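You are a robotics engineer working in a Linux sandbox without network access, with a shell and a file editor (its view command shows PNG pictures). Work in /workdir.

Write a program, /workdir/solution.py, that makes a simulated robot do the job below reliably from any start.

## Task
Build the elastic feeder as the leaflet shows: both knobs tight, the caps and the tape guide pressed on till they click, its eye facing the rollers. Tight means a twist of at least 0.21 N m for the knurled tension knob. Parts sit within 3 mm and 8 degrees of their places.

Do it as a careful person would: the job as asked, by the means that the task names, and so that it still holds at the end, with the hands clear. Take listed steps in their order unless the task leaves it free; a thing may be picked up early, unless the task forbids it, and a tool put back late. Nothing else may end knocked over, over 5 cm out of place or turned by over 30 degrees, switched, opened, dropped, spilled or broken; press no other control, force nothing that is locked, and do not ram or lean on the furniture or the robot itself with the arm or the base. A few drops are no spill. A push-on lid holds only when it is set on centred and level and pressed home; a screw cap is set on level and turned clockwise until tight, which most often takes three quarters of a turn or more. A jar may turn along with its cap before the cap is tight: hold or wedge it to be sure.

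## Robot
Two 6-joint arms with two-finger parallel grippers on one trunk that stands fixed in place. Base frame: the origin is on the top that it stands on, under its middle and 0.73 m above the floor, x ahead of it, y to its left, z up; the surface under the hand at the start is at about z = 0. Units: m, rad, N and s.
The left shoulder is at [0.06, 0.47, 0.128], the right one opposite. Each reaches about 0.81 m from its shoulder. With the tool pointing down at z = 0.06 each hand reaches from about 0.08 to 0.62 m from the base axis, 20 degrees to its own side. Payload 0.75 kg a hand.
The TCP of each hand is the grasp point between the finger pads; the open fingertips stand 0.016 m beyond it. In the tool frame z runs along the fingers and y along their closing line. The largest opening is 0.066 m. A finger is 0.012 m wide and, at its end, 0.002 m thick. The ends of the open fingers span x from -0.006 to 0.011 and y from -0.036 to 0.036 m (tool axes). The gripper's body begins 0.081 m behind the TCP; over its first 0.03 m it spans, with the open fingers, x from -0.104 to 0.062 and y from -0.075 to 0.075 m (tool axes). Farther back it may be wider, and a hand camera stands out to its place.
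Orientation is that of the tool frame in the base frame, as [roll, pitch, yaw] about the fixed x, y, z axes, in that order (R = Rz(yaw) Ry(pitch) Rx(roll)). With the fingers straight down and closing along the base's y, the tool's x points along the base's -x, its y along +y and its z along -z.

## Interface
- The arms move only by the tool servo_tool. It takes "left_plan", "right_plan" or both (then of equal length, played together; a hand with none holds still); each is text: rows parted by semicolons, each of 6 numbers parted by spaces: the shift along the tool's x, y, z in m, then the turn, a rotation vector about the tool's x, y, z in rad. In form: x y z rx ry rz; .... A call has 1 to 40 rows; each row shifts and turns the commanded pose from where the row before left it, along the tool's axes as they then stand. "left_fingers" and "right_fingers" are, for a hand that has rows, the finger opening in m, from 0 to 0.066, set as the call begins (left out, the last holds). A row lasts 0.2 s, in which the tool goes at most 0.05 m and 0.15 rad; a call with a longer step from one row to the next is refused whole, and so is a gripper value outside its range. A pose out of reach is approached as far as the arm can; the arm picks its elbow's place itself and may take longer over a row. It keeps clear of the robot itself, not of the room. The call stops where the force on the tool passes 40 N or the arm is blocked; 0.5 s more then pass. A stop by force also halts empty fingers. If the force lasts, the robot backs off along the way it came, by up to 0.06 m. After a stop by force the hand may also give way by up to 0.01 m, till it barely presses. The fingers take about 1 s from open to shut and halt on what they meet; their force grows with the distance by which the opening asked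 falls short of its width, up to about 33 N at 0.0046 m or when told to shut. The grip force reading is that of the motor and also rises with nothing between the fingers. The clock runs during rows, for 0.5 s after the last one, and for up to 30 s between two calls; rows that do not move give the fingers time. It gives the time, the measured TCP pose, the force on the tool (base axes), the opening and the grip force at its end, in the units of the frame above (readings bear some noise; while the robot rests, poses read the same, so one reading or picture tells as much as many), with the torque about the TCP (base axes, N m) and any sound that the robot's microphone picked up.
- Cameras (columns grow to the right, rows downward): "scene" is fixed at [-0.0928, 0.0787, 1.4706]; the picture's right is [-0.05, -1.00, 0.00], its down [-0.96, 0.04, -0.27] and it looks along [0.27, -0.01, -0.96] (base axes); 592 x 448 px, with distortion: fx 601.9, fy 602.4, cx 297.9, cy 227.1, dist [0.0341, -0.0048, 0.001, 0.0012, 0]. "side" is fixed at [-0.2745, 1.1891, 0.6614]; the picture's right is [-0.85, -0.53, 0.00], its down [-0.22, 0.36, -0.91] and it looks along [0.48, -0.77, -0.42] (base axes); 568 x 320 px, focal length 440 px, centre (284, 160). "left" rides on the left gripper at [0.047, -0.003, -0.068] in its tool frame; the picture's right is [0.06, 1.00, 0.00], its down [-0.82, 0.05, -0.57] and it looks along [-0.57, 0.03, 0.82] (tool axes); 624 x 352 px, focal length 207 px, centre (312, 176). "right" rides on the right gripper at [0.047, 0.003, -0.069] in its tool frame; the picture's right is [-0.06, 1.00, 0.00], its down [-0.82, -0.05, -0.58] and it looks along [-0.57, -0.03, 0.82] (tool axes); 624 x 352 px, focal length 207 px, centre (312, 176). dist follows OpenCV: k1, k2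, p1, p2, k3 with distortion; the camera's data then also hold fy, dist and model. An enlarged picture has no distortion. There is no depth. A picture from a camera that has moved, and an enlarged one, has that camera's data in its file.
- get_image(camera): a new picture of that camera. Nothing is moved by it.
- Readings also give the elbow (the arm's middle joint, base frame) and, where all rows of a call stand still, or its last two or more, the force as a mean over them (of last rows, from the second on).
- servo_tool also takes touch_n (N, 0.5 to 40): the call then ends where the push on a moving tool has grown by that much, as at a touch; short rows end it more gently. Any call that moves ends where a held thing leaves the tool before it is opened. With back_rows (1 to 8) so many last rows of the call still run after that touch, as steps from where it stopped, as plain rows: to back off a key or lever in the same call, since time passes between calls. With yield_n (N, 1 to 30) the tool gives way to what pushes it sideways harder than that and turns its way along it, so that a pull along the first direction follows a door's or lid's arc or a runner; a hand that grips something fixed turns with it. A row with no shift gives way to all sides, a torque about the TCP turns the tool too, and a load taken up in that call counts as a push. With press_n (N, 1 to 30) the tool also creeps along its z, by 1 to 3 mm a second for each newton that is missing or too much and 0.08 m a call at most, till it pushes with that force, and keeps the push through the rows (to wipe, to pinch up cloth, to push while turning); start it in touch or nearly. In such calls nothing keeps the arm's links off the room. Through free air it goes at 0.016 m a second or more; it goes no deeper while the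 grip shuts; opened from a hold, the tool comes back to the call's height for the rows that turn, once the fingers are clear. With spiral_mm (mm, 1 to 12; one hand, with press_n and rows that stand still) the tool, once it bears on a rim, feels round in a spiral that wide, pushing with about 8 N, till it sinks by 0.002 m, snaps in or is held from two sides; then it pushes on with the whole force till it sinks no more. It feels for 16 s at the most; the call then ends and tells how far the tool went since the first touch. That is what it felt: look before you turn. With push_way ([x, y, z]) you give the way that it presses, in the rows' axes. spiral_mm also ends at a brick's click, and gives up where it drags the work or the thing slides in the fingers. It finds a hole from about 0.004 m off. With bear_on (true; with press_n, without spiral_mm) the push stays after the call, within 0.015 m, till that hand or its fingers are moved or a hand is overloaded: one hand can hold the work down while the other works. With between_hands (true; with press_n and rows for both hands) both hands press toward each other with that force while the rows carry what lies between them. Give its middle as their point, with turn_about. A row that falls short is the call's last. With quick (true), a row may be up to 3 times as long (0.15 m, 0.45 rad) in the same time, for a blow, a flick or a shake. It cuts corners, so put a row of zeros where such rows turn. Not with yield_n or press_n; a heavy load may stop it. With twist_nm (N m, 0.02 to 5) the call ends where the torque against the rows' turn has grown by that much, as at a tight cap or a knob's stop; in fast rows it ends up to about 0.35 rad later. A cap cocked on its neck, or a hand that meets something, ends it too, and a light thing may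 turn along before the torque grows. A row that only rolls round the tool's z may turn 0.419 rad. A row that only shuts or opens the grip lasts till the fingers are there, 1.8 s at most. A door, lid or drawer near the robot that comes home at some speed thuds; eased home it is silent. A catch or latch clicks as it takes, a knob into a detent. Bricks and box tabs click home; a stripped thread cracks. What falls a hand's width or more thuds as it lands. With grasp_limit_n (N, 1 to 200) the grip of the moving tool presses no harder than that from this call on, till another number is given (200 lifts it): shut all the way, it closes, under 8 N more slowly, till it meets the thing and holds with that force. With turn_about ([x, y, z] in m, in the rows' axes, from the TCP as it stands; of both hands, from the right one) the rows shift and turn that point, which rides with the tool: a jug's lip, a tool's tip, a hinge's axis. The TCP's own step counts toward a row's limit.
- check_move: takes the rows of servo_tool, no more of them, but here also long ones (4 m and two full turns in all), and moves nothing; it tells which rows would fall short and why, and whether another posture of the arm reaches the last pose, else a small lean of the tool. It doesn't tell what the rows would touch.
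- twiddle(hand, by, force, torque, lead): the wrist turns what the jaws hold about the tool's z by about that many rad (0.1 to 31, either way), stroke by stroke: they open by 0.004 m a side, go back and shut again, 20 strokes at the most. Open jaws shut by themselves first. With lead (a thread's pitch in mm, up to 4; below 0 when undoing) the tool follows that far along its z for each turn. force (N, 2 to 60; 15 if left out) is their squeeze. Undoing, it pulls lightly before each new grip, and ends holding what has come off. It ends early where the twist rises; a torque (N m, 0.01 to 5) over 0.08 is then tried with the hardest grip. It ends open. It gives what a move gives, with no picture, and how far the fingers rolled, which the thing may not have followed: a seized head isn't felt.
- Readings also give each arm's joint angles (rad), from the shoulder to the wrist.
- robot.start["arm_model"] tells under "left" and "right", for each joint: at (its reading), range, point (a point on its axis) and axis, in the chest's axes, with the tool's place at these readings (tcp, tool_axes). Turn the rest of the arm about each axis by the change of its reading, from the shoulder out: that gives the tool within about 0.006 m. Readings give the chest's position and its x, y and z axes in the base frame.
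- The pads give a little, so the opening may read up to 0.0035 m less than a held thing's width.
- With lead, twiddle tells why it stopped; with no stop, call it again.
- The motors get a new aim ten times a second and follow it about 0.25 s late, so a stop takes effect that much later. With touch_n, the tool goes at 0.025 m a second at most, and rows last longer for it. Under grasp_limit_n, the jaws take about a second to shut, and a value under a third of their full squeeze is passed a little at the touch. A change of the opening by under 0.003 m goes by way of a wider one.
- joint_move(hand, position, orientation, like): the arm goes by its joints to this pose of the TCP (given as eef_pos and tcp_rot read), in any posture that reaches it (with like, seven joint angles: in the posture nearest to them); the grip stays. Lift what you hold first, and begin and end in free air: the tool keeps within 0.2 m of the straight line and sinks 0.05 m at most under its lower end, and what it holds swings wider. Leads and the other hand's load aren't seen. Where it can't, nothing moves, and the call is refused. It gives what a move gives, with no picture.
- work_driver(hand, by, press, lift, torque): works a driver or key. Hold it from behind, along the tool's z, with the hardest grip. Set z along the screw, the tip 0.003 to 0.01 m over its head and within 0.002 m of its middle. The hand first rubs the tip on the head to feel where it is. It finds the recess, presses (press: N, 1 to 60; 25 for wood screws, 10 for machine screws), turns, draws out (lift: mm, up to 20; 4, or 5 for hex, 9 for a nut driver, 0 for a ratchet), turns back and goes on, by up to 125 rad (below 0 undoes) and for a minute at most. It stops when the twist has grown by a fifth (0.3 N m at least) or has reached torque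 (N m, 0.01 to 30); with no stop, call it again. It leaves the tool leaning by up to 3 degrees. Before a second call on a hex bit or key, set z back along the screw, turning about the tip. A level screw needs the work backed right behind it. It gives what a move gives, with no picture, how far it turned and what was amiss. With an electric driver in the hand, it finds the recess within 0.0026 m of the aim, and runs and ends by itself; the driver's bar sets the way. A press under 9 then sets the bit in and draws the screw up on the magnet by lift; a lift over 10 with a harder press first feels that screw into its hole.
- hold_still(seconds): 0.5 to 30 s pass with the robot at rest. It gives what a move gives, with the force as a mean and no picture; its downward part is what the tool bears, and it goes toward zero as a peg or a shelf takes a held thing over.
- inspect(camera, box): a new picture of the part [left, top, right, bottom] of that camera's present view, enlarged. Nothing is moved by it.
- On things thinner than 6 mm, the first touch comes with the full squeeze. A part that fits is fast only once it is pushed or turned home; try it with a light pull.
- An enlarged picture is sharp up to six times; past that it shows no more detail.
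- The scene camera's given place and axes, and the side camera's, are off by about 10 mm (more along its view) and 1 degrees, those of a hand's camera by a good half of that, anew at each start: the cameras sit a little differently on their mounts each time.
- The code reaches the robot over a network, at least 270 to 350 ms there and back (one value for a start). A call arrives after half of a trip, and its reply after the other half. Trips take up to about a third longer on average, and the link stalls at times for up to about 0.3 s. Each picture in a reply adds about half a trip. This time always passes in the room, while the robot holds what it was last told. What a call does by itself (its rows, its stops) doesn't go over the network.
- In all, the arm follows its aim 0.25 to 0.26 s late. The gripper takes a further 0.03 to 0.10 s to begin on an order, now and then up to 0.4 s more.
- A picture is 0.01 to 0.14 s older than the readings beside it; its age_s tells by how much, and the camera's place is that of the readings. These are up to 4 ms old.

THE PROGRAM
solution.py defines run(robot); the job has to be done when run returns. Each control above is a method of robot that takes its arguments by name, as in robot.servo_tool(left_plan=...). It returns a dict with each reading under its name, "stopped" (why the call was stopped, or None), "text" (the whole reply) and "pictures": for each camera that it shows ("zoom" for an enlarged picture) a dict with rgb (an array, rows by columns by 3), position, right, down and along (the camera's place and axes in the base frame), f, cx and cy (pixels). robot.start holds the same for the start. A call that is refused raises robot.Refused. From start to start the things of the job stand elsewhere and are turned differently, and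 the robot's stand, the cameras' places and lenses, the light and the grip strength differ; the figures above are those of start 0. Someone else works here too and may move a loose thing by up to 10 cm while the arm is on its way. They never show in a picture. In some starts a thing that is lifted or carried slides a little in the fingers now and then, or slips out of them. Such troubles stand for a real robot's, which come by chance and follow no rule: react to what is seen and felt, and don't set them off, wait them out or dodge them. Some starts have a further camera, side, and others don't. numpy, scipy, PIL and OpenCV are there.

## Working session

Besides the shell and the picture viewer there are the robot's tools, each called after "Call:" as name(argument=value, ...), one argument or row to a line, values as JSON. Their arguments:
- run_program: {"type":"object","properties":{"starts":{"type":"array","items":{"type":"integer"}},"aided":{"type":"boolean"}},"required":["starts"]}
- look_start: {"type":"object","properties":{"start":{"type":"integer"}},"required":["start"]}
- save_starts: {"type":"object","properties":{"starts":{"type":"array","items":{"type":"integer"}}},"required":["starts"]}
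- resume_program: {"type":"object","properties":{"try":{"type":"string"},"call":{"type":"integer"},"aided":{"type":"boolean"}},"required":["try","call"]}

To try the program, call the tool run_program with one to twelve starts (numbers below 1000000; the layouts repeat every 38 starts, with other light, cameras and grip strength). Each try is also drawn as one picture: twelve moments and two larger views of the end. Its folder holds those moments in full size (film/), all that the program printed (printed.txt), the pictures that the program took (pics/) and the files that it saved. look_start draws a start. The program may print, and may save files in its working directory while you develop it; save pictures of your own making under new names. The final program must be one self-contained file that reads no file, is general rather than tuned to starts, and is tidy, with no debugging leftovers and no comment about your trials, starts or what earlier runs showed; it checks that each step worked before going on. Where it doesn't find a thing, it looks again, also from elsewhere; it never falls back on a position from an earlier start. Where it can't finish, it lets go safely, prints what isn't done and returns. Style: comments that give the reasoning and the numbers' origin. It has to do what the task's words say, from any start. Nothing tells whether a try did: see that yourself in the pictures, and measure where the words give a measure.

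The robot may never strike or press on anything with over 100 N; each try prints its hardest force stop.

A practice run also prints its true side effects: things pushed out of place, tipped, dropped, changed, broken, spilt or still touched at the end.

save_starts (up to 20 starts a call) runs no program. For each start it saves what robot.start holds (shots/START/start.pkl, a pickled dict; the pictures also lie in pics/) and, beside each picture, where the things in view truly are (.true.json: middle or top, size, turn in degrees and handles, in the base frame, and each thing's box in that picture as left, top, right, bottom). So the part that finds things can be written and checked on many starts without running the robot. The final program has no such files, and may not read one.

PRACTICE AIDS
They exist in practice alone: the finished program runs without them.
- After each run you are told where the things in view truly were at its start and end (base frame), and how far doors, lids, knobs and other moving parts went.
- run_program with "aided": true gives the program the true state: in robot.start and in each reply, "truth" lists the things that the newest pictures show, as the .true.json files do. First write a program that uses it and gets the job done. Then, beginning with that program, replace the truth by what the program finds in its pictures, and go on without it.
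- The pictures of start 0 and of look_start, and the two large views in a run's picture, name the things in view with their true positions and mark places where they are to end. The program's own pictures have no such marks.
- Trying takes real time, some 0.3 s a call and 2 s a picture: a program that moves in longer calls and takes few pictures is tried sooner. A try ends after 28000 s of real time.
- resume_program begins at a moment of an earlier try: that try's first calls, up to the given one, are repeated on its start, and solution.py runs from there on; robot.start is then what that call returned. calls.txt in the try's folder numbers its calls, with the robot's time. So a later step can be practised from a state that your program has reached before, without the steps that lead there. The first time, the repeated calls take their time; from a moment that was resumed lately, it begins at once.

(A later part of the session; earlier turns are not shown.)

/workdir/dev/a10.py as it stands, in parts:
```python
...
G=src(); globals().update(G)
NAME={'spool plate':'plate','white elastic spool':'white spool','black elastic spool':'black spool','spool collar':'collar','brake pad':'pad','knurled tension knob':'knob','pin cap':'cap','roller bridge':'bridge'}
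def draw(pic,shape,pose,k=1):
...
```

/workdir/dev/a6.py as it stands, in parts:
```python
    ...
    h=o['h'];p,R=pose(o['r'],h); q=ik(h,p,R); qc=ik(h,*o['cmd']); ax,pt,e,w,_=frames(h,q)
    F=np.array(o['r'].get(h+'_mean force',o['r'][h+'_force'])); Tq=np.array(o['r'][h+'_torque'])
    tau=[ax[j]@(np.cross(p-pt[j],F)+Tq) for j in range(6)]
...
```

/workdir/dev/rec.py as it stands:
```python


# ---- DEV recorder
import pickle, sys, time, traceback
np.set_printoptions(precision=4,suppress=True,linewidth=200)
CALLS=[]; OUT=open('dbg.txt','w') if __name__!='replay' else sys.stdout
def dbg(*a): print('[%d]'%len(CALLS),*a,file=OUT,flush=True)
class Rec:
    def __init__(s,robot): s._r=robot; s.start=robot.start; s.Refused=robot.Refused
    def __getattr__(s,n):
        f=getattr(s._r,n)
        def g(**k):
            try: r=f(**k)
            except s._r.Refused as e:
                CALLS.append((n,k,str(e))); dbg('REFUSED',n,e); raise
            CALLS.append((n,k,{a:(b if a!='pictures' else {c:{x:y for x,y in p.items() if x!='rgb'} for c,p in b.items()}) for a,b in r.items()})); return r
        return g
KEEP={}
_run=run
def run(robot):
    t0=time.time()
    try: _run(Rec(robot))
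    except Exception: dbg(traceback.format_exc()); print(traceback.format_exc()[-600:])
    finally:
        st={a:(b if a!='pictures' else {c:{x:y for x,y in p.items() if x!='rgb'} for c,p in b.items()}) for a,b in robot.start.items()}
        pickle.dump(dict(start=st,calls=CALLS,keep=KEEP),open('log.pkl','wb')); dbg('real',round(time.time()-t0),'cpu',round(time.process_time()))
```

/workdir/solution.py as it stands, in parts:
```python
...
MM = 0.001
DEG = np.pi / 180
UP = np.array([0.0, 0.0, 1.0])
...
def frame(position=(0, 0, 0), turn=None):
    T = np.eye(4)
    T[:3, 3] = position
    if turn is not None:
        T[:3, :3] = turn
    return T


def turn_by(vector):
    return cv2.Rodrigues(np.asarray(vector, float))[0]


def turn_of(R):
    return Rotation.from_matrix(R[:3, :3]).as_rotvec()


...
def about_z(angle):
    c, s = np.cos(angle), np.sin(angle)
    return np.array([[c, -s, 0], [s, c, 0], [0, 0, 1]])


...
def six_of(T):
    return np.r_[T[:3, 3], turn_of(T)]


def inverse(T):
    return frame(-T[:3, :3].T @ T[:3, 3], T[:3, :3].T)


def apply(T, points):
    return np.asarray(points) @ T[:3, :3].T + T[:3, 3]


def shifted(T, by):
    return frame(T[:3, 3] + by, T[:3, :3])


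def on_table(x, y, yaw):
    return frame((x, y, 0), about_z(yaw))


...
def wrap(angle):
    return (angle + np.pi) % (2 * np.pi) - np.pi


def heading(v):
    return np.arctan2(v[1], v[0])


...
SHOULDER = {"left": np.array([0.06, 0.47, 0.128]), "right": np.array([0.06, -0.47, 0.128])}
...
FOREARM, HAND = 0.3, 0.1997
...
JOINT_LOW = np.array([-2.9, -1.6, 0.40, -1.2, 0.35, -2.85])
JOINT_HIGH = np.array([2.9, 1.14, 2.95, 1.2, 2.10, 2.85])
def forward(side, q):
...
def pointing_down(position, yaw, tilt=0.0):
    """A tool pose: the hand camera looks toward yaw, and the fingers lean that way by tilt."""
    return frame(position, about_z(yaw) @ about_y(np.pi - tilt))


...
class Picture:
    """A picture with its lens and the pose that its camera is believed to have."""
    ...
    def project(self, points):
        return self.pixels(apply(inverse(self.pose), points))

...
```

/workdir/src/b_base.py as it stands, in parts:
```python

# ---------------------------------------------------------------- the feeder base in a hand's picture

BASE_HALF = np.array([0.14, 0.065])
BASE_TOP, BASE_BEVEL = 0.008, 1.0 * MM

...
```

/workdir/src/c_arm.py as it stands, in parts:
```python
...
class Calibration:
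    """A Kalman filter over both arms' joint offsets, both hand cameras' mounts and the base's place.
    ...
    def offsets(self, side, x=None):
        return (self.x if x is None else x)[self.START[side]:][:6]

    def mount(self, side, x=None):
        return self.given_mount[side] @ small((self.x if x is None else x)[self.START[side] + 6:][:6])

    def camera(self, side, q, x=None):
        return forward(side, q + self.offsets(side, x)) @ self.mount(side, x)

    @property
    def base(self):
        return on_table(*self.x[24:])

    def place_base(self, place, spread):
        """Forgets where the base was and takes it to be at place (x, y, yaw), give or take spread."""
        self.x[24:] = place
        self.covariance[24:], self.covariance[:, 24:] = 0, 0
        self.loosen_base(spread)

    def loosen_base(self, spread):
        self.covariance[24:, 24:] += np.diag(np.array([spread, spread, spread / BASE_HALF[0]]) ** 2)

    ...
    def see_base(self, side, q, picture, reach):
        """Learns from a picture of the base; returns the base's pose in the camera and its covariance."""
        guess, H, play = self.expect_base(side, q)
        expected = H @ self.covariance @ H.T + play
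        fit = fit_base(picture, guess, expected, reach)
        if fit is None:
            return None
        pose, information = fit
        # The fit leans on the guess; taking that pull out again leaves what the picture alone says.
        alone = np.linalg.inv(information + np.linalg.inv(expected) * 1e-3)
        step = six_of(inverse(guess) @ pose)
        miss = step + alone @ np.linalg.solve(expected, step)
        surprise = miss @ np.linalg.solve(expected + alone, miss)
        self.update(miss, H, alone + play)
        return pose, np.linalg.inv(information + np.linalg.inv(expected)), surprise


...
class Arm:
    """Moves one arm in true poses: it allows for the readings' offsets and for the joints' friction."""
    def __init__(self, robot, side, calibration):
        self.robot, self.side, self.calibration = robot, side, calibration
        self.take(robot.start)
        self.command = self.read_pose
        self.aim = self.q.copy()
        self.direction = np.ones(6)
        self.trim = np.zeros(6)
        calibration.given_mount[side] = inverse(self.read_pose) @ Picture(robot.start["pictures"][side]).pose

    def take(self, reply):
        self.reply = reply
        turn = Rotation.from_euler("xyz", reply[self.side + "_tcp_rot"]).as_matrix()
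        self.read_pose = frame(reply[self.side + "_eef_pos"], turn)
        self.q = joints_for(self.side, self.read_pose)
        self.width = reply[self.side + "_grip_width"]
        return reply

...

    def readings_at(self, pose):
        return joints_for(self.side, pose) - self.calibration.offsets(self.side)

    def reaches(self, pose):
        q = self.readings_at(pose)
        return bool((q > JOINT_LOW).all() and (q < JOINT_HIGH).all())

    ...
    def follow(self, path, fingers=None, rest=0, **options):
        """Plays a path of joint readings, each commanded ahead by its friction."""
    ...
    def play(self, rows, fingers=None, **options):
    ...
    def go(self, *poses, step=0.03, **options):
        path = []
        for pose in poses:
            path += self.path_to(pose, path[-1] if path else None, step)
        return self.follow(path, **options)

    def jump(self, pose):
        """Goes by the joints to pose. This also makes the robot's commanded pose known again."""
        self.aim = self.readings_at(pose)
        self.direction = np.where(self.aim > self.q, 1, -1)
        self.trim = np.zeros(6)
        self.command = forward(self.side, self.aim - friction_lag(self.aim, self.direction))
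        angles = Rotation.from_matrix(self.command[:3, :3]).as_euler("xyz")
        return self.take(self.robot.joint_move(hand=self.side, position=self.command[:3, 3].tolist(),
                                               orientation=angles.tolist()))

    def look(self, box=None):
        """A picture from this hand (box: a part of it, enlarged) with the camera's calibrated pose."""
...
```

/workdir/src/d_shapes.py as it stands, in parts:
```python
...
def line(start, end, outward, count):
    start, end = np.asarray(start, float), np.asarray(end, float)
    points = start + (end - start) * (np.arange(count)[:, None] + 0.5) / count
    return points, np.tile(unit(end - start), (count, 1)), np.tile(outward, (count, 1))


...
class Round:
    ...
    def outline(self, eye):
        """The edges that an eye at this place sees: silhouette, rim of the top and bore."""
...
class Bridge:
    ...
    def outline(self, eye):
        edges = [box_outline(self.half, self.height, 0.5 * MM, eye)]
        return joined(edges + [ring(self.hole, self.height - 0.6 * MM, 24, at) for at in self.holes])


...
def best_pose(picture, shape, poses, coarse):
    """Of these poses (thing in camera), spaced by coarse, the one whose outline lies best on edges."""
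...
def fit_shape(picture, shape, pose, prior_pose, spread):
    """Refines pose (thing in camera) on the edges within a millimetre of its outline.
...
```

View /tmp/a.png

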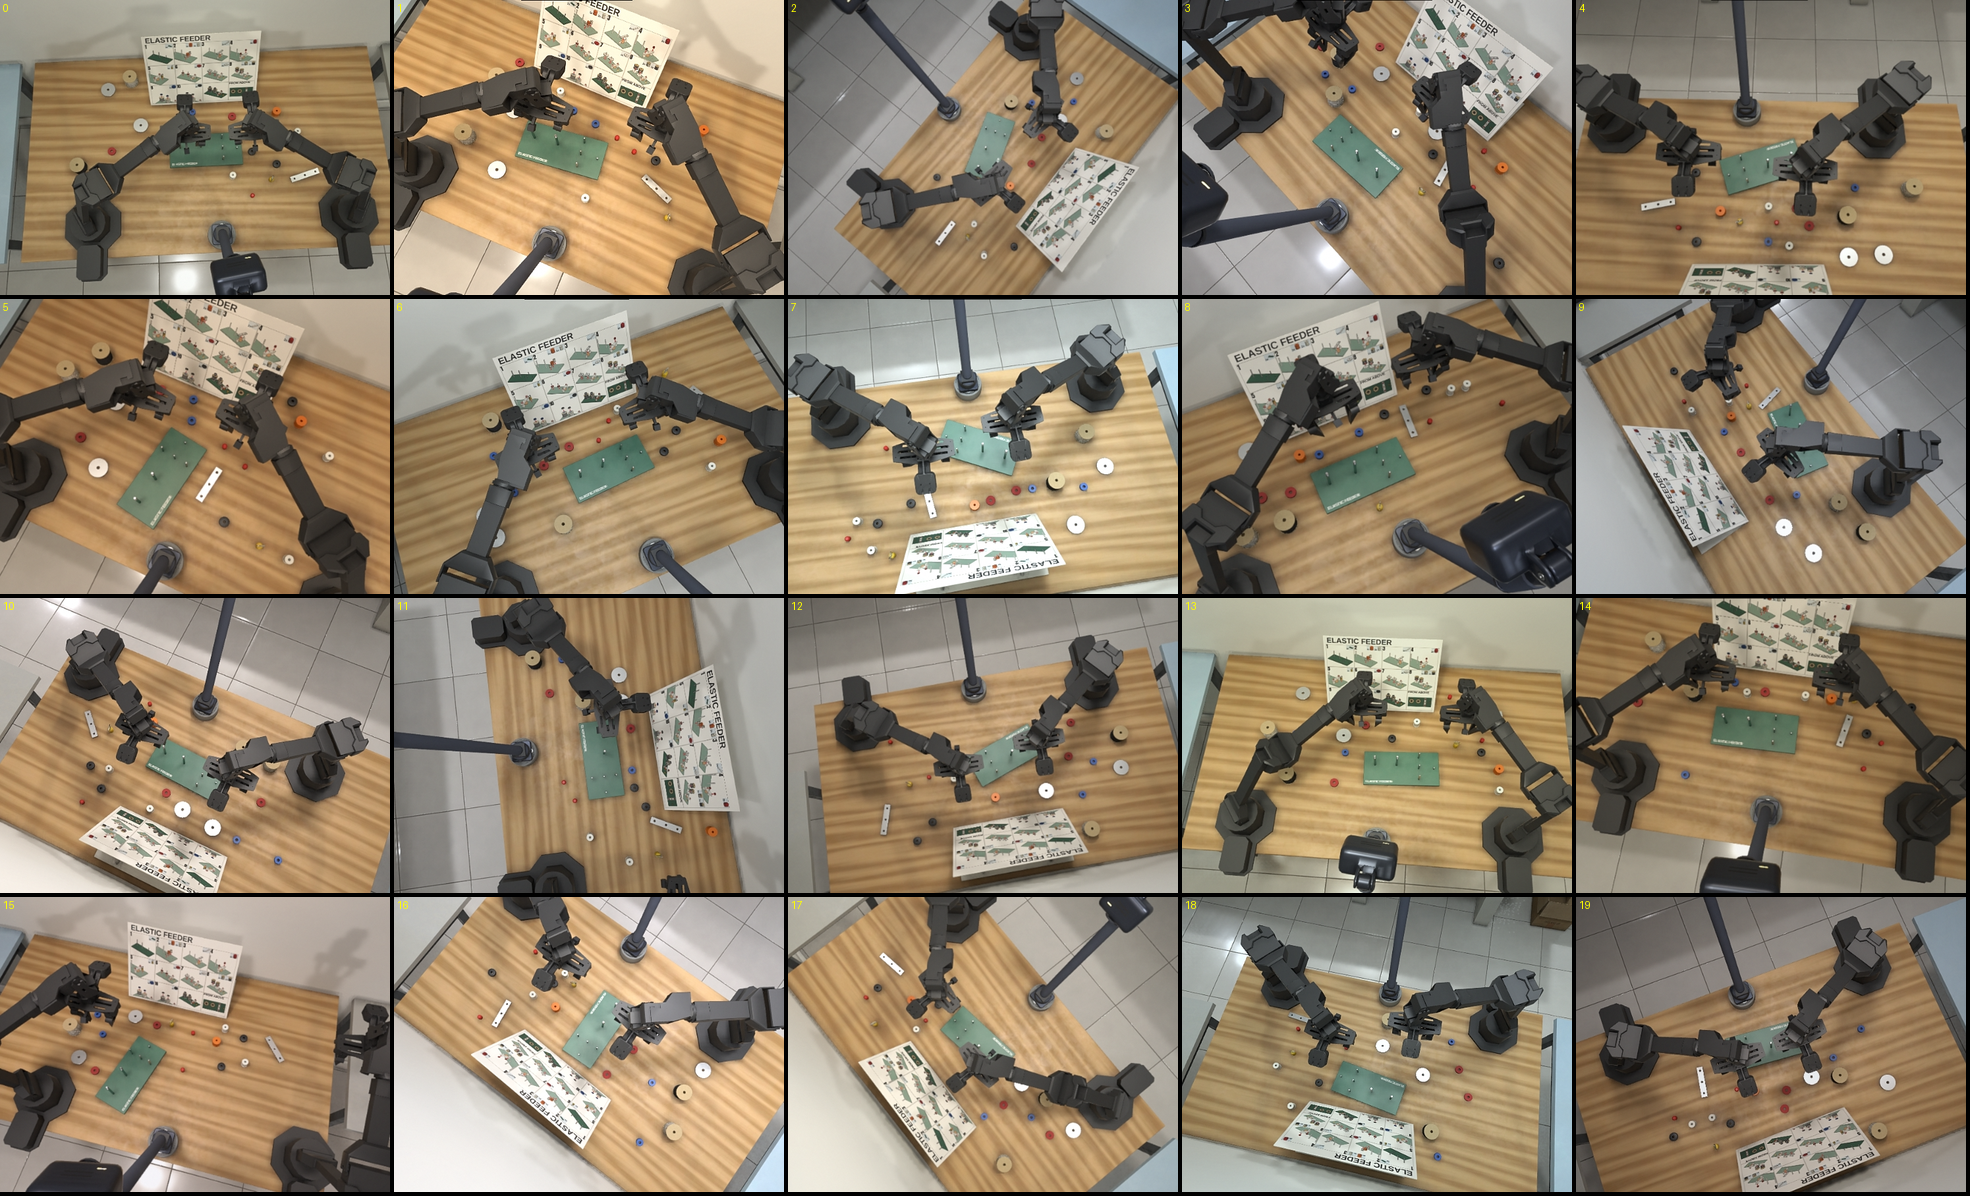

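```bash
cd /workdir && cat > src/f_plan.py <<'E'


# ---------------------------------------------------------------- the job, as the leaflet gives it

# The base's pins in its own frame, x toward the rollers: (x, y, radius, top) in mm, measured in close pictures.
PINS = {name: np.array(size) * MM for name, size in {
    "front pin": (64, -42, 3, 56), "middle pin": (64, 0, 3, 48), "back pin": (64, 42, 3, 56), "end pin": (120, 0, 3, 21),
    "outer spindle": (-98, 12, 4, 104), "inner spindle": (-18, 12, 4, 104)}.items()}
# (part, pin, height of its foot in mm), in the leaflet's order.
STEPS = [("small roller", "front pin", 8), ("large roller", "middle pin", 8), ("small roller", "back pin", 8),
         ("bridge", "middle pin", 38), ("cap", "front pin", 47), ("cap", "back pin", 47), ("guide", "end pin", 8),
         ("pad", "outer spindle", 8), ("pad", "inner spindle", 8),
         ("plate", "outer spindle", 16), ("plate", "inner spindle", 16),
         ("black spool", "outer spindle", 25), ("white spool", "inner spindle", 25),
         ("collar", "outer spindle", 77), ("collar", "inner spindle", 77),
         ("knob", "outer spindle", 89), ("knob", "inner spindle", 89)]


class Part:
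    def __init__(self, kind, pose):
        self.kind, self.shape, self.pose = kind, SHAPES[kind], pose
        self.seat = None  # its frame on the base, once it is fitted


# ---------------------------------------------------------------- what stands in the way

class Relief:
    """The height of everything on the table, each thing widened by a margin."""
    CORNER, CELL = np.array([-0.3, -1.0]), 2 * MM

    def __init__(self, margin):
        self.margin, self.heights = margin, np.zeros((650, 1000), np.float32)

    def add_post(self, at, radius, top):
        middle = (np.asarray(at[:2]) - self.CORNER) / self.CELL
        radius = (radius + self.margin) / self.CELL
        low, high = np.maximum(middle - radius, 0).astype(int), np.maximum(middle + radius + 2, 0).astype(int)
        window = self.heights[low[0]:high[0], low[1]:high[1]]
        i, j = np.indices(window.shape)
        np.maximum(window, top * (np.hypot(i + low[0] - middle[0], j + low[1] - middle[1]) <= radius), out=window)

    def add_block(self, pose, half, top):
        corners = apply(pose, np.array([[1, 1, 0], [1, -1, 0], [-1, -1, 0], [-1, 1, 0]]) * [*(half + self.margin), 0])
        layer = np.zeros_like(self.heights)
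        cv2.fillConvexPoly(layer, np.round((corners[:, :2] - self.CORNER) / self.CELL)[:, ::-1].astype(np.int32), float(top))
        np.maximum(self.heights, layer, out=self.heights)

    def headroom(self, points):
        """How far the lowest of these points is above what lies under it."""
        cell = np.clip(np.round((points[..., :2] - self.CORNER) / self.CELL).astype(int), 0, np.array(self.heights.shape) - 1)
        return (points[..., 2] - self.heights[cell[..., 0], cell[..., 1]]).min(-1)


def lattice(xs, ys, z):
    return np.array([(x, y, z) for x in xs for y in ys], float) * MM


# The gripper's underside in the tool frame: the body, the camera's housing, the bracket opposite, the wrist.
BODY = np.vstack([lattice(np.linspace(-36, 36, 10), np.linspace(-75, 75, 19), -80),
                  lattice(np.linspace(38, 66, 5), np.linspace(-13, 13, 4), -61),
                  lattice(np.linspace(-106, -40, 9), np.linspace(-26, 26, 7), -85),
                  lattice(np.linspace(-115, 45, 9), np.linspace(-45, 45, 5), -150),
                  lattice(np.linspace(-50, 50, 5), np.linspace(-50, 50, 5), -220)])
# A finger's outer side: (z, from x, to x, thickness) in mm; it grows from the tip toward the body.
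FINGER = [(16, -3, 8, 3), (8, -6, 11, 6), (0, -8, 13, 10), (-10, -11, 16, 14), (-20, -14, 19, 18), (-40, -22, 25, 26), (-60, -25, 25, 26)]


def hand_points(*openings):
    fingers = [lattice(np.linspace(x0, x1, 5), [sign * (opening / MM / 2 + y) for sign in (-1, 1) for y in (1, thick)], z)
               for z, x0, x1, thick in FINGER for opening in openings]
    return np.vstack([BODY] + fingers)


def yaw_of(tool):
    return heading(tool[:3, 1]) - np.pi / 2


class Table:
    """What is known of the things on the table."""

    def __init__(self, calibration):
        self.calibration, self.parts, self.leaflet = calibration, [], None

    def pose_of(self, part):
        return part.pose if part.seat is None else self.calibration.base @ part.seat

    def relief(self, margin, without=None):
        relief, base = Relief(margin), self.calibration.base
        relief.add_block(base, BASE_HALF, BASE_TOP)
        for x, y, radius, top in PINS.values():
            relief.add_post(apply(base, [x, y, 0]), radius, top)
        for part in self.parts:
            if part is not without:
                pose = self.pose_of(part)
                if part.kind == "bridge":
                    relief.add_block(pose, part.shape.half, pose[2, 3] + part.shape.height)
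                else:
                    relief.add_post(pose[:3, 3], part.shape.radius, pose[2, 3] + part.shape.height)
                if part.kind == "guide":
                    relief.add_post(pose[:3, 3], 13 * MM, pose[2, 3] + 48 * MM)
        # The robot's own pole and feet, and the leaflet, which is a tent of card.
        relief.add_post((0.03, 0), 0.06, 0.04)
        relief.add_post((0.03, 0), 0.035, 1.0)
        for shoulder in SHOULDER.values():
            relief.add_post(shoulder, 0.105, 0.02)
            relief.add_post(shoulder, 0.07, 0.2)
        for share in np.linspace(0, 0.9, 10):
            relief.add_block(self.leaflet, LEAFLET_HALF * [1 - share, 1] + 0.008, LEAFLET_HEIGHT * (share + 0.1))
        return relief


LEAFLET_HALF, LEAFLET_HEIGHT = np.array([0.13, 0.21]), 0.27


# ---------------------------------------------------------------- choosing the arm and the grip

# How far above a part's foot the fingertips stay, in mm: deep grips hold best and press in line.
TIP_HEIGHT = {"small roller": 7, "large roller": 7, "white spool": 22, "black spool": 22, "guide": 5, "cap": 3, "knob": 3,
              "collar": 2.5, "bridge": 2, "pad": 2, "plate": 2}
TILTS = (0.0, 0.12, 0.24, 0.36, 0.48)


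def grip_on(part, yaw, tilt):
    """The tool's pose in the frame of a part that it holds."""
    tool = pointing_down((0, 0, 0), yaw, tilt)
    tips = TIP_HEIGHT[part.kind] * MM
    held = min(part.shape.height - tips, 0.024)
    # The middle of the pads' touch lies on the part's axis; the fingers are centred 2 mm off the tool's z.
    tool[:2, 3] = -apply(tool, [2 * MM, 0, 0.016 - held / 2])[:2]
    tool[2, 3] = tips - apply(tool, [6 * MM, 0, 0.016])[2]
    return tool


def opening_for(part, gap):
    return min(0.066, 2 * (part.shape.radius + gap))


class Site:
    """A place where a part is taken or put, with the room round it."""
    MARGINS = (1.5 * MM, 4 * MM, 8 * MM, 14 * MM)

    def __init__(self, table, part, pose, rise, gap, reliefs=None):
        self.part, self.pose, self.rise = part, pose, rise
        self.reliefs = reliefs or [table.relief(margin, part) for margin in self.MARGINS]
        self.points = hand_points(opening_for(part, 0), opening_for(part, gap))

    def cost(self, arm, yaw, tilt):
        """How awkward this grip is here (yaw in the part's frame); infinite where it can't be had."""
        tool = self.pose @ grip_on(self.part, yaw, tilt)
        q = np.array([arm.readings_at(tool), arm.readings_at(shifted(tool, UP * self.rise))])
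        spare = min((q - JOINT_LOW).min(), (JOINT_HIGH - q).min())
        if spare < 0.02:
            return np.inf
        points = apply(tool, self.points)
        room = sum(relief.headroom(points) > 0 for relief in self.reliefs)
        return (np.inf, 6, 2, 0.5, 0)[room] + 8 * max(0, 0.25 - spare) + 0.1 * abs(q[0, 5])


def turns_allowed(part):
    """Yaws of a grip in the part's frame: the bridge is held across, the guide's eye must lie between the fingers."""
    if part.kind == "bridge":
        return np.array([-90, 90]) * DEG
    if part.kind == "guide":
        return np.array([-110, -100, -90, -80, -70, 70, 80, 90, 100, 110]) * DEG
    return np.arange(-180, 180, 10) * DEG


def plan_carry(arms, source, target):
    """The best (cost, arm, tilt, yaw at the source, yaw at the target) for one hand to do it alone, or None."""
    yaws, plans = turns_allowed(source.part), []
    for arm in arms:
        for tilt in TILTS:
            cost = np.array([[site.cost(arm, yaw, tilt) for yaw in yaws] for site in (source, target)])
            total = cost[0][:, None] + cost[1] + 4 * tilt
            if source.part.kind in ("bridge", "guide"):
                # These fit only one way round, or half a turn from it.
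                total[abs(np.sin(yaws[:, None] - yaws)) > 0.01] = np.inf
            i, j = np.unravel_index(np.argmin(total), total.shape)
            if np.isfinite(total[i, j]):
                plans.append((total[i, j], arm, tilt, yaws[i], yaws[j]))
    return min(plans, key=lambda plan: plan[0], default=None)


def route(arm, goal, points, relief):
    """Tool poses from where the arm is to goal: round its shoulder, and as high as things on the way need."""
    start, pivot = arm.aimed_pose, SHOULDER[arm.side]
    ends = np.array([[np.hypot(*(T[:2, 3] - pivot[:2])), heading(T[:3, 3] - pivot), T[2, 3],
                      wrap(yaw_of(T) - heading(T[:3, 3] - T[:3, 2] * HAND - pivot))
                      + wrap(heading(T[:3, 3] - T[:3, 2] * HAND - pivot) - heading(T[:3, 3] - pivot))] for T in (start, goal)])
    lean = [about_z(-yaw_of(T)) @ T[:3, :3] for T in (start, goal)]
    change = ends[1] - ends[0]
    count = int(max(np.hypot(change[0], change[1] * ends[:, 0].max()) / 0.025, abs(change[1] + change[3]) / 0.12,
                    abs(change[3]) / 0.12)) + 2
    best = None
    for inward in (0, 0.04, 0.08, 0.14, 0.22):
        poses = []
        for share in np.linspace(0, 1, count):
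            r, angle, z, yaw = ends[0] + change * share
            r -= inward * min(1, 1.5 * np.sin(np.pi * share))
            turn = about_z(angle + yaw) @ lean[0] @ turn_by(turn_of(lean[0].T @ lean[1]) * share)
            poses.append(frame((pivot[0] + r * np.cos(angle), pivot[1] + r * np.sin(angle), z), turn))
        lift = np.maximum(0, [0.015 - relief.headroom(apply(T, points)) for T in poses])
        # Rise one step early and sink one late, and no steeper than 1 in 1.
        apart = np.maximum(0, abs(np.subtract.outer(np.arange(count), np.arange(count))) - 1)
        lift = (lift - 0.025 * apart).max(1)
        poses = [shifted(T, UP * up) for T, up in zip(poses, lift)]
        cost = lift.max() + 0.3 * inward + 0.05 * sum(not arm.reaches(T) for T in poses)
        if best is None or cost < best[0]:
            best = cost, poses
    return best[1] + [goal]
E
python - <<'E'
import re
s=open('/workdir/src/c_arm.py').read()
s=s.replace('''    def readings_at(self, pose):''','''    @property
    def aimed_pose(self):
        return forward(self.side, self.aim + self.calibration.offsets(self.side))

    def readings_at(self, pose):''')
s=s.replace('''    def jump(self, pose):''','''    def learn(self):
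        """After a move in free air: what the joints fell short by is added to the next commands."""
        self.trim += self.aim - self.q

    def settle(self, pose, within=0.6 * MM, tries=3):
        """Goes to pose through free air and corrects until the readings agree."""
        self.go(pose, step=0.01, rest=1)
        for _ in range(tries):
            if np.linalg.norm(self.pose[:3, 3] - pose[:3, 3]) < within:
                break
            # A joint that has overshot must turn back, which friction_lag allows for.
            short = self.aim - self.q
            back = (short * self.direction < 0) & (abs(short) > 0.0006)
            self.trim += np.where(short * self.direction > 0, short, 0)
            self.direction = np.where(back, -self.direction, self.direction)
            self.follow([self.aim], rest=1)

    def jump(self, pose):''')
open('/workdir/src/c_arm.py','w').write(s)
s=open('/workdir/src/b_base.py').read()
s=s.replace("BASE_TOP, BASE_BEVEL = 0.008, 1.0 * MM","BASE_TOP, BASE_BEVEL = 0.008, 1.5 * MM")
open('/workdir/src/b_base.py','w').write(s)
E
cat > dev/e4.py <<'E'


NAME={'spool plate':'plate','white elastic spool':'white spool','black elastic spool':'black spool','spool collar':'collar','brake pad':'pad','knurled tension knob':'knob','pin cap':'cap','roller bridge':'bridge'}
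def zoom_on(arm, shape, pose, slack):
    wide=arm.lens; wide.pose=arm.calibration.camera(arm.side,arm.q)
    at=wide.project(apply(pose,shape.outline(apply(inverse(pose),wide.pose[:3,3]))[0]))
    pad=slack*wide.focal[0]/np.linalg.norm(pose[:3,3]-wide.pose[:3,3])
    lo,hi=at.min(0)-pad,at.max(0)+pad
    half=min(max((hi-lo)[0]/2,(hi-lo)[1]/2*wide.size[0]/wide.size[1],52),wide.size[0]/2)*wide.size/wide.size[0]
    mid=np.clip((lo+hi)/2,half,wide.size-half)
    return arm.look(np.r_[mid-half,mid+half].round())
def measure(arm,part,slack):
    pic=zoom_on(arm,part.shape,part.pose,slack+3*MM); g=inverse(pic.pose)@part.pose
    s=np.arange(-slack,slack+1e-4,MM)
    p=best_pose(pic,part.shape,np.array([g@frame((a,b,0)) for a in s for b in s]),MM)
    p,q=fit_shape(pic,part.shape,p,p,[.01,.01,.0005,.003,.003,.05])
    W=pic.pose@p; dbg('measure',part.kind,((W[:3,3]-part.pose[:3,3])*1e3).round(1),round(W[2,3]*1e3,1),round(q,2))
    KEEP['z'].append(('table',part.kind,arm.side,len(CALLS),pic.pose,p))
    part.pose=on_table(*W[:2,3],heading(W[:3,0]) if part.kind in('bridge','guide') else 0)
def in_hand(arm,part,grip):
    tool=arm.pose
    pic=zoom_on(arm,part.shape,tool@inverse(grip),4*MM); tool=arm.pose; g=inverse(pic.pose)@tool@inverse(grip)
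    s=np.arange(-2,2.1,1)*MM
    p=best_pose(pic,part.shape,np.array([g@frame((a,b,c)) for a in s for b in s for c in s]),MM)
    p,q=fit_shape(pic,part.shape,p,g,[.003,.003,.003,.02,.02,.02])
    new=inverse(pic.pose@p)@tool
    d=six_of(inverse(grip)@new); dbg('in hand',part.kind,(inverse(new)[:3,3]*1e3).round(2),(d[:3]*1e3).round(2),(d[3:]/DEG).round(1),round(q,2))
    KEEP['z'].append(('hand',part.kind,arm.side,len(CALLS),pic.pose,p,tool))
    return new
def base_now(arm):
    pic=arm.look(); arm.calibration.loosen_base(.3*MM); f=arm.calibration.see_base(arm.side,arm.q,pic,14)
    B=arm.calibration.camera(arm.side,arm.q)@f[0]
    dbg('base',(B[:3,3]*1e3).round(1),(turn_of(B)/DEG).round(2),'surprise',round(f[2],1)); KEEP['z'].append(('base',arm.side,len(CALLS),arm.calibration.camera(arm.side,arm.q),f[0]))
    return B
def rep(arm,tag):
    r=arm.reply; s=arm.side; d=six_of(inverse(arm.aimed_pose)@arm.pose)
    dbg(tag,'err',((arm.pose-arm.aimed_pose)[:3,3]*1e3).round(1),(d[3:]/DEG).round(1),'F',r.get(s+'_mean force',r[s+'_force']),'T',r[s+'_torque'],'w',r[s+'_grip_width'],r[s+'_finger_force'],r['stopped'],[l for l in r['text'].split('\n') if 'sound' in l or 'click' in l])
def setup(robot):
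    cal=Calibration(); arms=[Arm(robot,h,cal) for h in('left','right')]; table=Table(cal); KEEP['z']=[]
    T=robot.start['truth']; b=[t for t in T if t['name']=='feeder base'][0]
    cal.place_base(b['centre'][:2]+[b['yaw']*DEG],.01)
    table.leaflet=on_table(.66,0.02,0)
    for a in arms: a.lens=Picture(robot.start['pictures'][a.side]); a.park=pointing_down([.33,.5*np.sign(SHOULDER[a.side][1]),.28],0); a.jump(a.park)
    for a in arms:
        h=a.side; c=np.array(b['centre'][:2]); hd=heading(c-SHOULDER[h][:2]); u=np.array([np.cos(hd),np.sin(hd)])
        a.jump(pointing_down([*(c-u*.1),.24],hd))
        for k,(back,z,yaw,tilt) in enumerate([(.1,.24,0,0),(.1,.2,1.3,0),(.1,.2,-1.3,0),(.02,.17,0,.45),(.2,.2,0,.3)]):
            a.go(pointing_down([*(c-u*back),z],hd+yaw,tilt),rest=1); pic=a.look(); f=cal.see_base(h,a.q,pic,60 if k<3 else 14)
        a.jump(a.park)
    X=cal.base@inverse(on_table(*b['centre'][:2],b['yaw']*DEG))
    for t in T+EXTRA:
        if t is not b: k=NAME.get(t['name'],t['name']); table.parts.append(Part(k,X@on_table(*t['centre'][:2],t['yaw']*DEG) if k in('bridge','guide') else on_table(*apply(X,t['centre'])[:2],0)))
    return cal,arms,table
EXTRA=[dict(name='guide',centre=[.199,-.207,0],yaw=-50),dict(name='cap',centre=[.14,-.135,0],yaw=0)]
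def do_step(cal,arms,table,kind,pin,z):
    seat=frame([*PINS[pin][:2],z*MM]); top=56*MM if kind=='bridge' else PINS[pin][3]
    best=None
    for part in table.parts:
        if part.kind==kind and part.seat is None:
            p=plan_carry(arms,Site(table,part,part.pose,.06,8*MM),Site(table,part,cal.base@seat,top-z*MM+.02,4*MM))
            if p and (best is None or p[0]<best[0][0]): best=p,part
    if best is None: dbg('no plan',kind); return
    (cost,arm,tilt,y0,y1),part=best; dbg('==',kind,pin,arm.side,round(cost,2),tilt,y0/DEG,y1/DEG)
    other=[a for a in arms if a is not arm][0]
    if np.linalg.norm((other.pose-other.park)[:3,3])>.05: other.go(*route(other,other.park,hand_points(.066),table.relief(.015)))
    grip=grip_on(part,y0,tilt); over=part.shape.height-TIP_HEIGHT[kind]*MM+(24*MM if kind=='guide' else 0); w=opening_for(part,8*MM)
    arm.trim[:]=0
    arm.go(*route(arm,shifted(part.pose@grip,UP*(over+.035)),hand_points(w),table.relief(.015)),fingers=w,rest=1); rep(arm,'hover')
    measure(arm,part,12*MM)
    arm.settle(shifted(part.pose@grip,UP*(over+.006)),1*MM); rep(arm,'pre')
    measure(arm,part,3*MM)
    arm.settle(part.pose@grip,1*MM,1); rep(arm,'at')
    arm.play([np.zeros(6)]*5,fingers=0); rep(arm,'shut')
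    grip=in_hand(arm,part,inverse(part.pose)@arm.pose)
    arm.go(shifted(arm.aimed_pose,UP*.03),step=.015); rep(arm,'lift')
    grip=in_hand(arm,part,grip)
    spin=frame(turn=about_z(y1-y0)); held=np.vstack([hand_points(2*part.shape.radius),apply(inverse(grip),part.shape.outline(np.array([0,0,-.3]))[0])])
    goal=lambda B,h: B@frame([*seat[:2,3],h])@spin@grip
    arm.trim[:]=0
    arm.go(*route(arm,goal(cal.base,top+.022),held,table.relief(.015,part)),rest=1); rep(arm,'over')
    for gap in (10,3,3,3):
        grip=in_hand(arm,part,grip); B=base_now(arm)
        e=apply(inverse(B),(arm.pose@inverse(grip))[:3,3])-[*seat[:2,3],top]; dbg('off',(e*1e3).round(2))
        if np.hypot(*e[:2])<.6*MM and e[2]<5*MM: break
        arm.settle(goal(B,top+gap*MM)); rep(arm,'settled')
    h=top+3*MM
    while h>z*MM-(4*MM if kind not in('cap','guide') else 40*MM):
        h-=4*MM if h>top-.012 or h<z*MM+.012 else 12*MM
        arm.go(goal(B,h),step=.006,rest=2); at=apply(inverse(B),(arm.pose@inverse(grip))[:3,3]); rep(arm,'down %.0f %s'%(h*1e3,((at-[*seat[:2,3],0])*1e3).round(1)))
        if at[2]-h>12*MM and kind not in('cap','guide') or 'click' in arm.reply['text'] or arm.reply['stopped']: break
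    grip=in_hand(arm,part,grip)
    arm.go(goal(B,at[2]),rest=1); rep(arm,'relax')
    arm.play([np.zeros(6)]*4,fingers=opening_for(part,4*MM)); rep(arm,'open')
    arm.go(goal(B,top+.025+(over if kind=='guide' else 0)),step=.015,rest=1)
    part.seat=seat; B=base_now(arm)
    pic=zoom_on(arm,part.shape,B@seat,8*MM); KEEP['z'].append(('seated',kind,arm.side,len(CALLS),pic.pose,inverse(pic.pose)@B@seat))
def run(robot):
    cal,arms,table=setup(robot)
    for s in STEPS[:6]+STEPS[7:8]+STEPS[9:10]+STEPS[11:12]+STEPS[13:14]: do_step(cal,arms,table,*s)
    KEEP['cal']=(cal.x,cal.covariance,cal.given_mount)
E
cat src/*.py dev/e4.py dev/rec.py > solution.py && python -c "import solution"
```

```text
(no output)
```

Call:
run_program(
  starts=[0],
  aided=true,
)

```text
start 0: the program ran to its end; ended at 669 s after 494 calls; force stops 0; side effects: none; picture: runs/007_start0/film.png
truly, at the start (base frame, m): feeder base middle [0.325, 0.04, 0.052], turned -90.0 degrees; brake pad middle [0.458, -0.072, 0.004], turned 61.0 degrees; spool plate middle [0.439, 0.291, 0.005], turned 11.0 degrees; black elastic spool middle [0.28, 0.525, 0.026], turned -174.0 degrees; spool collar middle [0.484, 0.085, 0.006], turned -25.0 degrees; brake pad middle [0.339, 0.405, 0.004], turned 49.0 degrees; spool plate middle [0.599, 0.422, 0.005], turned -106.0 degrees; white elastic spool middle [0.631, 0.327, 0.026], turned -9.0 degrees; spool collar middle [0.329, 0.237, 0.006], turned -53.0 degrees; small roller middle [0.217, -0.057, 0.015], turned -146.0 degrees; large roller middle [0.464, -0.245, 0.015], turned -86.0 degrees; small roller middle [0.377, -0.317, 0.015], turned -4.0 degrees; roller bridge middle [0.208, -0.329, 0.005], turned 16.0 degrees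; knurled tension knob middle [0.255, -0.227, 0.008], turned -74.0 degrees; knurled tension knob middle [0.309, -0.137, 0.008], turned -93.0 degrees; pin cap middle [0.418, -0.178, 0.009], turned 156.0 degrees
truly, at the end (base frame, m): feeder base middle [0.325, 0.04, 0.052], turned -90.0 degrees; brake pad middle [0.458, -0.072, 0.004], turned 61.0 degrees; spool plate middle [0.337, 0.138, 0.026], turned -15.0 degrees; black elastic spool middle [0.337, 0.138, 0.056], turned 126.0 degrees; spool collar middle [0.484, 0.085, 0.006], turned -25.0 degrees; brake pad middle [0.338, 0.138, 0.017], turned 9.0 degrees; spool plate middle [0.599, 0.422, 0.005], turned -106.0 degrees; white elastic spool middle [0.631, 0.327, 0.026], turned -9.0 degrees; spool collar middle [0.337, 0.138, 0.088], turned -64.0 degrees; small roller middle [0.283, -0.023, 0.028], turned -139.0 degrees; large roller middle [0.325, -0.024, 0.028], turned -104.0 degrees; small roller middle [0.367, -0.023, 0.028], turned -4.0 degrees; roller bridge middle [0.292, -0.316, 0.005], turned -11.0 degrees; knurled tension knob middle [0.255, -0.227, 0.008], turned -74.0 degrees; knurled tension knob middle [0.309, -0.137, 0.008], turned -93.0 degrees; pin cap middle [0.367, -0.024, 0.061], turned 174.0 degrees
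```

```bash
cd /workdir && cut -c1-210 runs/007_start0/dbg.txt | sed -n '1,32p'; echo ...; grep -n "==" runs/007_start0/dbg.txt; tail -1 runs/007_start0/dbg.txt
```

```text
[26] == small roller front pin right 0.53 0.0 70.0 170.0
[27] hover err [-0.3 -1.4 -0.5] [0.2 0.3 0.2] F [-1.82, -3.57, -0.73] T [-0.07, 0.05, 0.01] w 0.04 0.1 None []
[28] measure small roller [-2.4 -3.6 -0.6] -0.6 0.6
[30] pre err [ 0.5  0.6 -0.1] [ 0.  -0.2  0.2] F [0.7, -0.2, 0.7] T [0.02, -0.03, -0.01] w 0.04 0.1 None []
[31] measure small roller [-0.7 -0.6 -0.6] -0.6 0.5
[32] at err [-0.4 -0.3  0.1] [-0.1  0.  -0. ] F [0.2, 1.9, 1.3] T [-0.09, 0.03, 0.0] w 0.04 0.0 None []
[33] shut err [-0.1 -0.5 -0.6] [-0.1  0.  -0. ] F [0.77, 0.85, 7.08] T [-0.11, -0.06, 0.02] w 0.0224 32.5 None []
[34] in hand small roller [-0.53 -0.35 26.13] [ 1.36  0.57 -3.72] [0.4 1.5 0. ] 0.62
[35] lift err [-0.8 -2.3 -2.3] [0.2 0.3 0.4] F [0.3, 0.0, -2.4] T [0.04, -0.03, -0.01] w 0.0224 33.1 None []
[36] in hand small roller [-1.05 -0.56 27.02] [ 1.19  0.07 -0.86] [-0.3 -1.4 -0. ] 0.85
[37] over err [ 0.2 -1.6 -1.7] [ 0.1  0.1 -0.3] F [-1.3, -2.3, -0.4] T [0.02, -0.04, -0.03] w 0.0224 33.0 None []
[38] in hand small roller [-1.01 -0.54 26.95] [-0.04 -0.02  0.07] [ 0.  0. -0.] 0.84
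[39] base [318.9  37.    0. ] [ -0.15  -0.01 -89.87] surprise 5.4
[39] off [ 1.32  1.03 18.66]
[42] settled err [-0.5 -0.1  0.2] [-0.  -0.  -0.2] F [1.7, 4.6, -0.6] T [-0.08, 0.03, 0.04] w 0.0224 33.2 None []
[43] in hand small roller [-1.28 -0.73 26.84] [0.29 0.18 0.11] [-0. -0. -0.] 0.85
[44] base [319.1  37.    0.2] [ -0.1   -0.02 -89.84] surprise 3.7
[44] off [ 0.09 -0.44 10.24]
[48] settled err [-0.   0.9 -0.1] [-0.  -0.4  0. ] F [2.8, 4.6, -1.2] T [-0.05, 0.08, 0.02] w 0.0224 33.1 None []
[49] in hand small roller [-1.36 -0.81 26.73] [0.05 0.09 0.11] [ 0.  0. -0.] 0.87
[50] base [319.1  37.4  -0. ] [ -0.06  -0.03 -89.82] surprise 0.7
[50] off [-0.57  0.02  3.34]
[51] down 55 [-0.4 -0.2 54.7] err [-0.2  0.4 -0.3] [0.1 0.  0.1] F [0.52, 0.72, 1.19] T [-0.03, 0.0, 0.0] w 0.0224 33.1 None []
[52] down 51 [-0.4 -0.2 51.7] err [-0.2  0.4  0.7] [-0.   0.   0.1] F [0.61, -0.11, 1.7] T [-0.1, 0.06, -0.01] w 0.0224 33.3 None []
[53] down 47 [ 0.1 -0.6 46.9] err [-0.6 -0.  -0.1] [-0.   0.1 -0.1] F [0.2, 0.47, 0.89] T [-0.06, -0.03, -0.01] w 0.0224 33.2 None []
[54] down 43 [-0.1 -0.4 43.8] err [-0.4  0.2  0.8] [-0.   0.1  0. ] F [0.57, 0.45, 1.39] T [-0.04, 0.0, 0.0] w 0.0224 32.7 None []
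[55] down 31 [-0.1 -0.4 31.6] err [-0.3  0.1  0.6] [-0.1  0.1 -0.1] F [0.58, 0.14, 1.7] T [-0.08, 0.02, -0.02] w 0.0224 33.3 None []
[56] down 19 [ 0.   0.  19.9] err [-0.1  0.   0.9] [0.2 0.  0.2] F [-0.47, -1.92, 2.53] T [-0.05, 0.03, 0.01] w 0.0224 33.4 None []
[57] down 15 [-0.  -0.1 16. ] err [-0.2  0.1  1. ] [0.2 0.1 0.1] F [-0.62, -2.28, 2.58] T [-0.04, 0.09, -0.02] w 0.0224 33.5 None []
[58] down 11 [ 0.   0.  11.9] err [-0.1  0.   0.9] [0.2 0.1 0.1] F [-0.45, -1.92, 2.33] T [-0.09, 0.05, 0.0] w 0.0224 33.2 None []
[59] down 7 [ 0.  -0.1  7.7] err [-0.2 -0.   0.7] [0.1 0.1 0.2] F [-0.22, -1.86, 3.06] T [-0.05, 0.05, 0.0] w 0.0224 33.3 None []
[60] down 3 [-0.  -0.   7.5] err [-0.1  0.   4.5] [ 0.1 -0.   0. ] F [-1.81, -5.53, 16.03] T [-0.11, 0.18, 0.05] w 0.0224 33.0 None []
...
1:[26] == small roller front pin right 0.53 0.0 70.0 170.0
37:[66] == large roller middle pin right 0.59 0.0 59.99999999999999 130.0
76:[116] == small roller back pin right 0.55 0.0 29.999999999999996 119.99999999999999
112:[157] == bridge middle pin right 0.71 0.0 90.0 90.0
150:[207] == cap front pin right 2.01 0.0 80.0 160.0
189:[251] == cap back pin right 2.01 0.0 40.0 150.0
232:[301] == pad outer spindle left 0.51 0.0 -10.0 40.0
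272:[342] == plate outer spindle left 0.01 0.0 -29.999999999999996 40.0
315:[393] == black spool outer spindle left 0.01 0.0 10.0 40.0
358:[446] == collar outer spindle left 0.51 0.0 -40.0 40.0
[494] real 663 cpu 19
```

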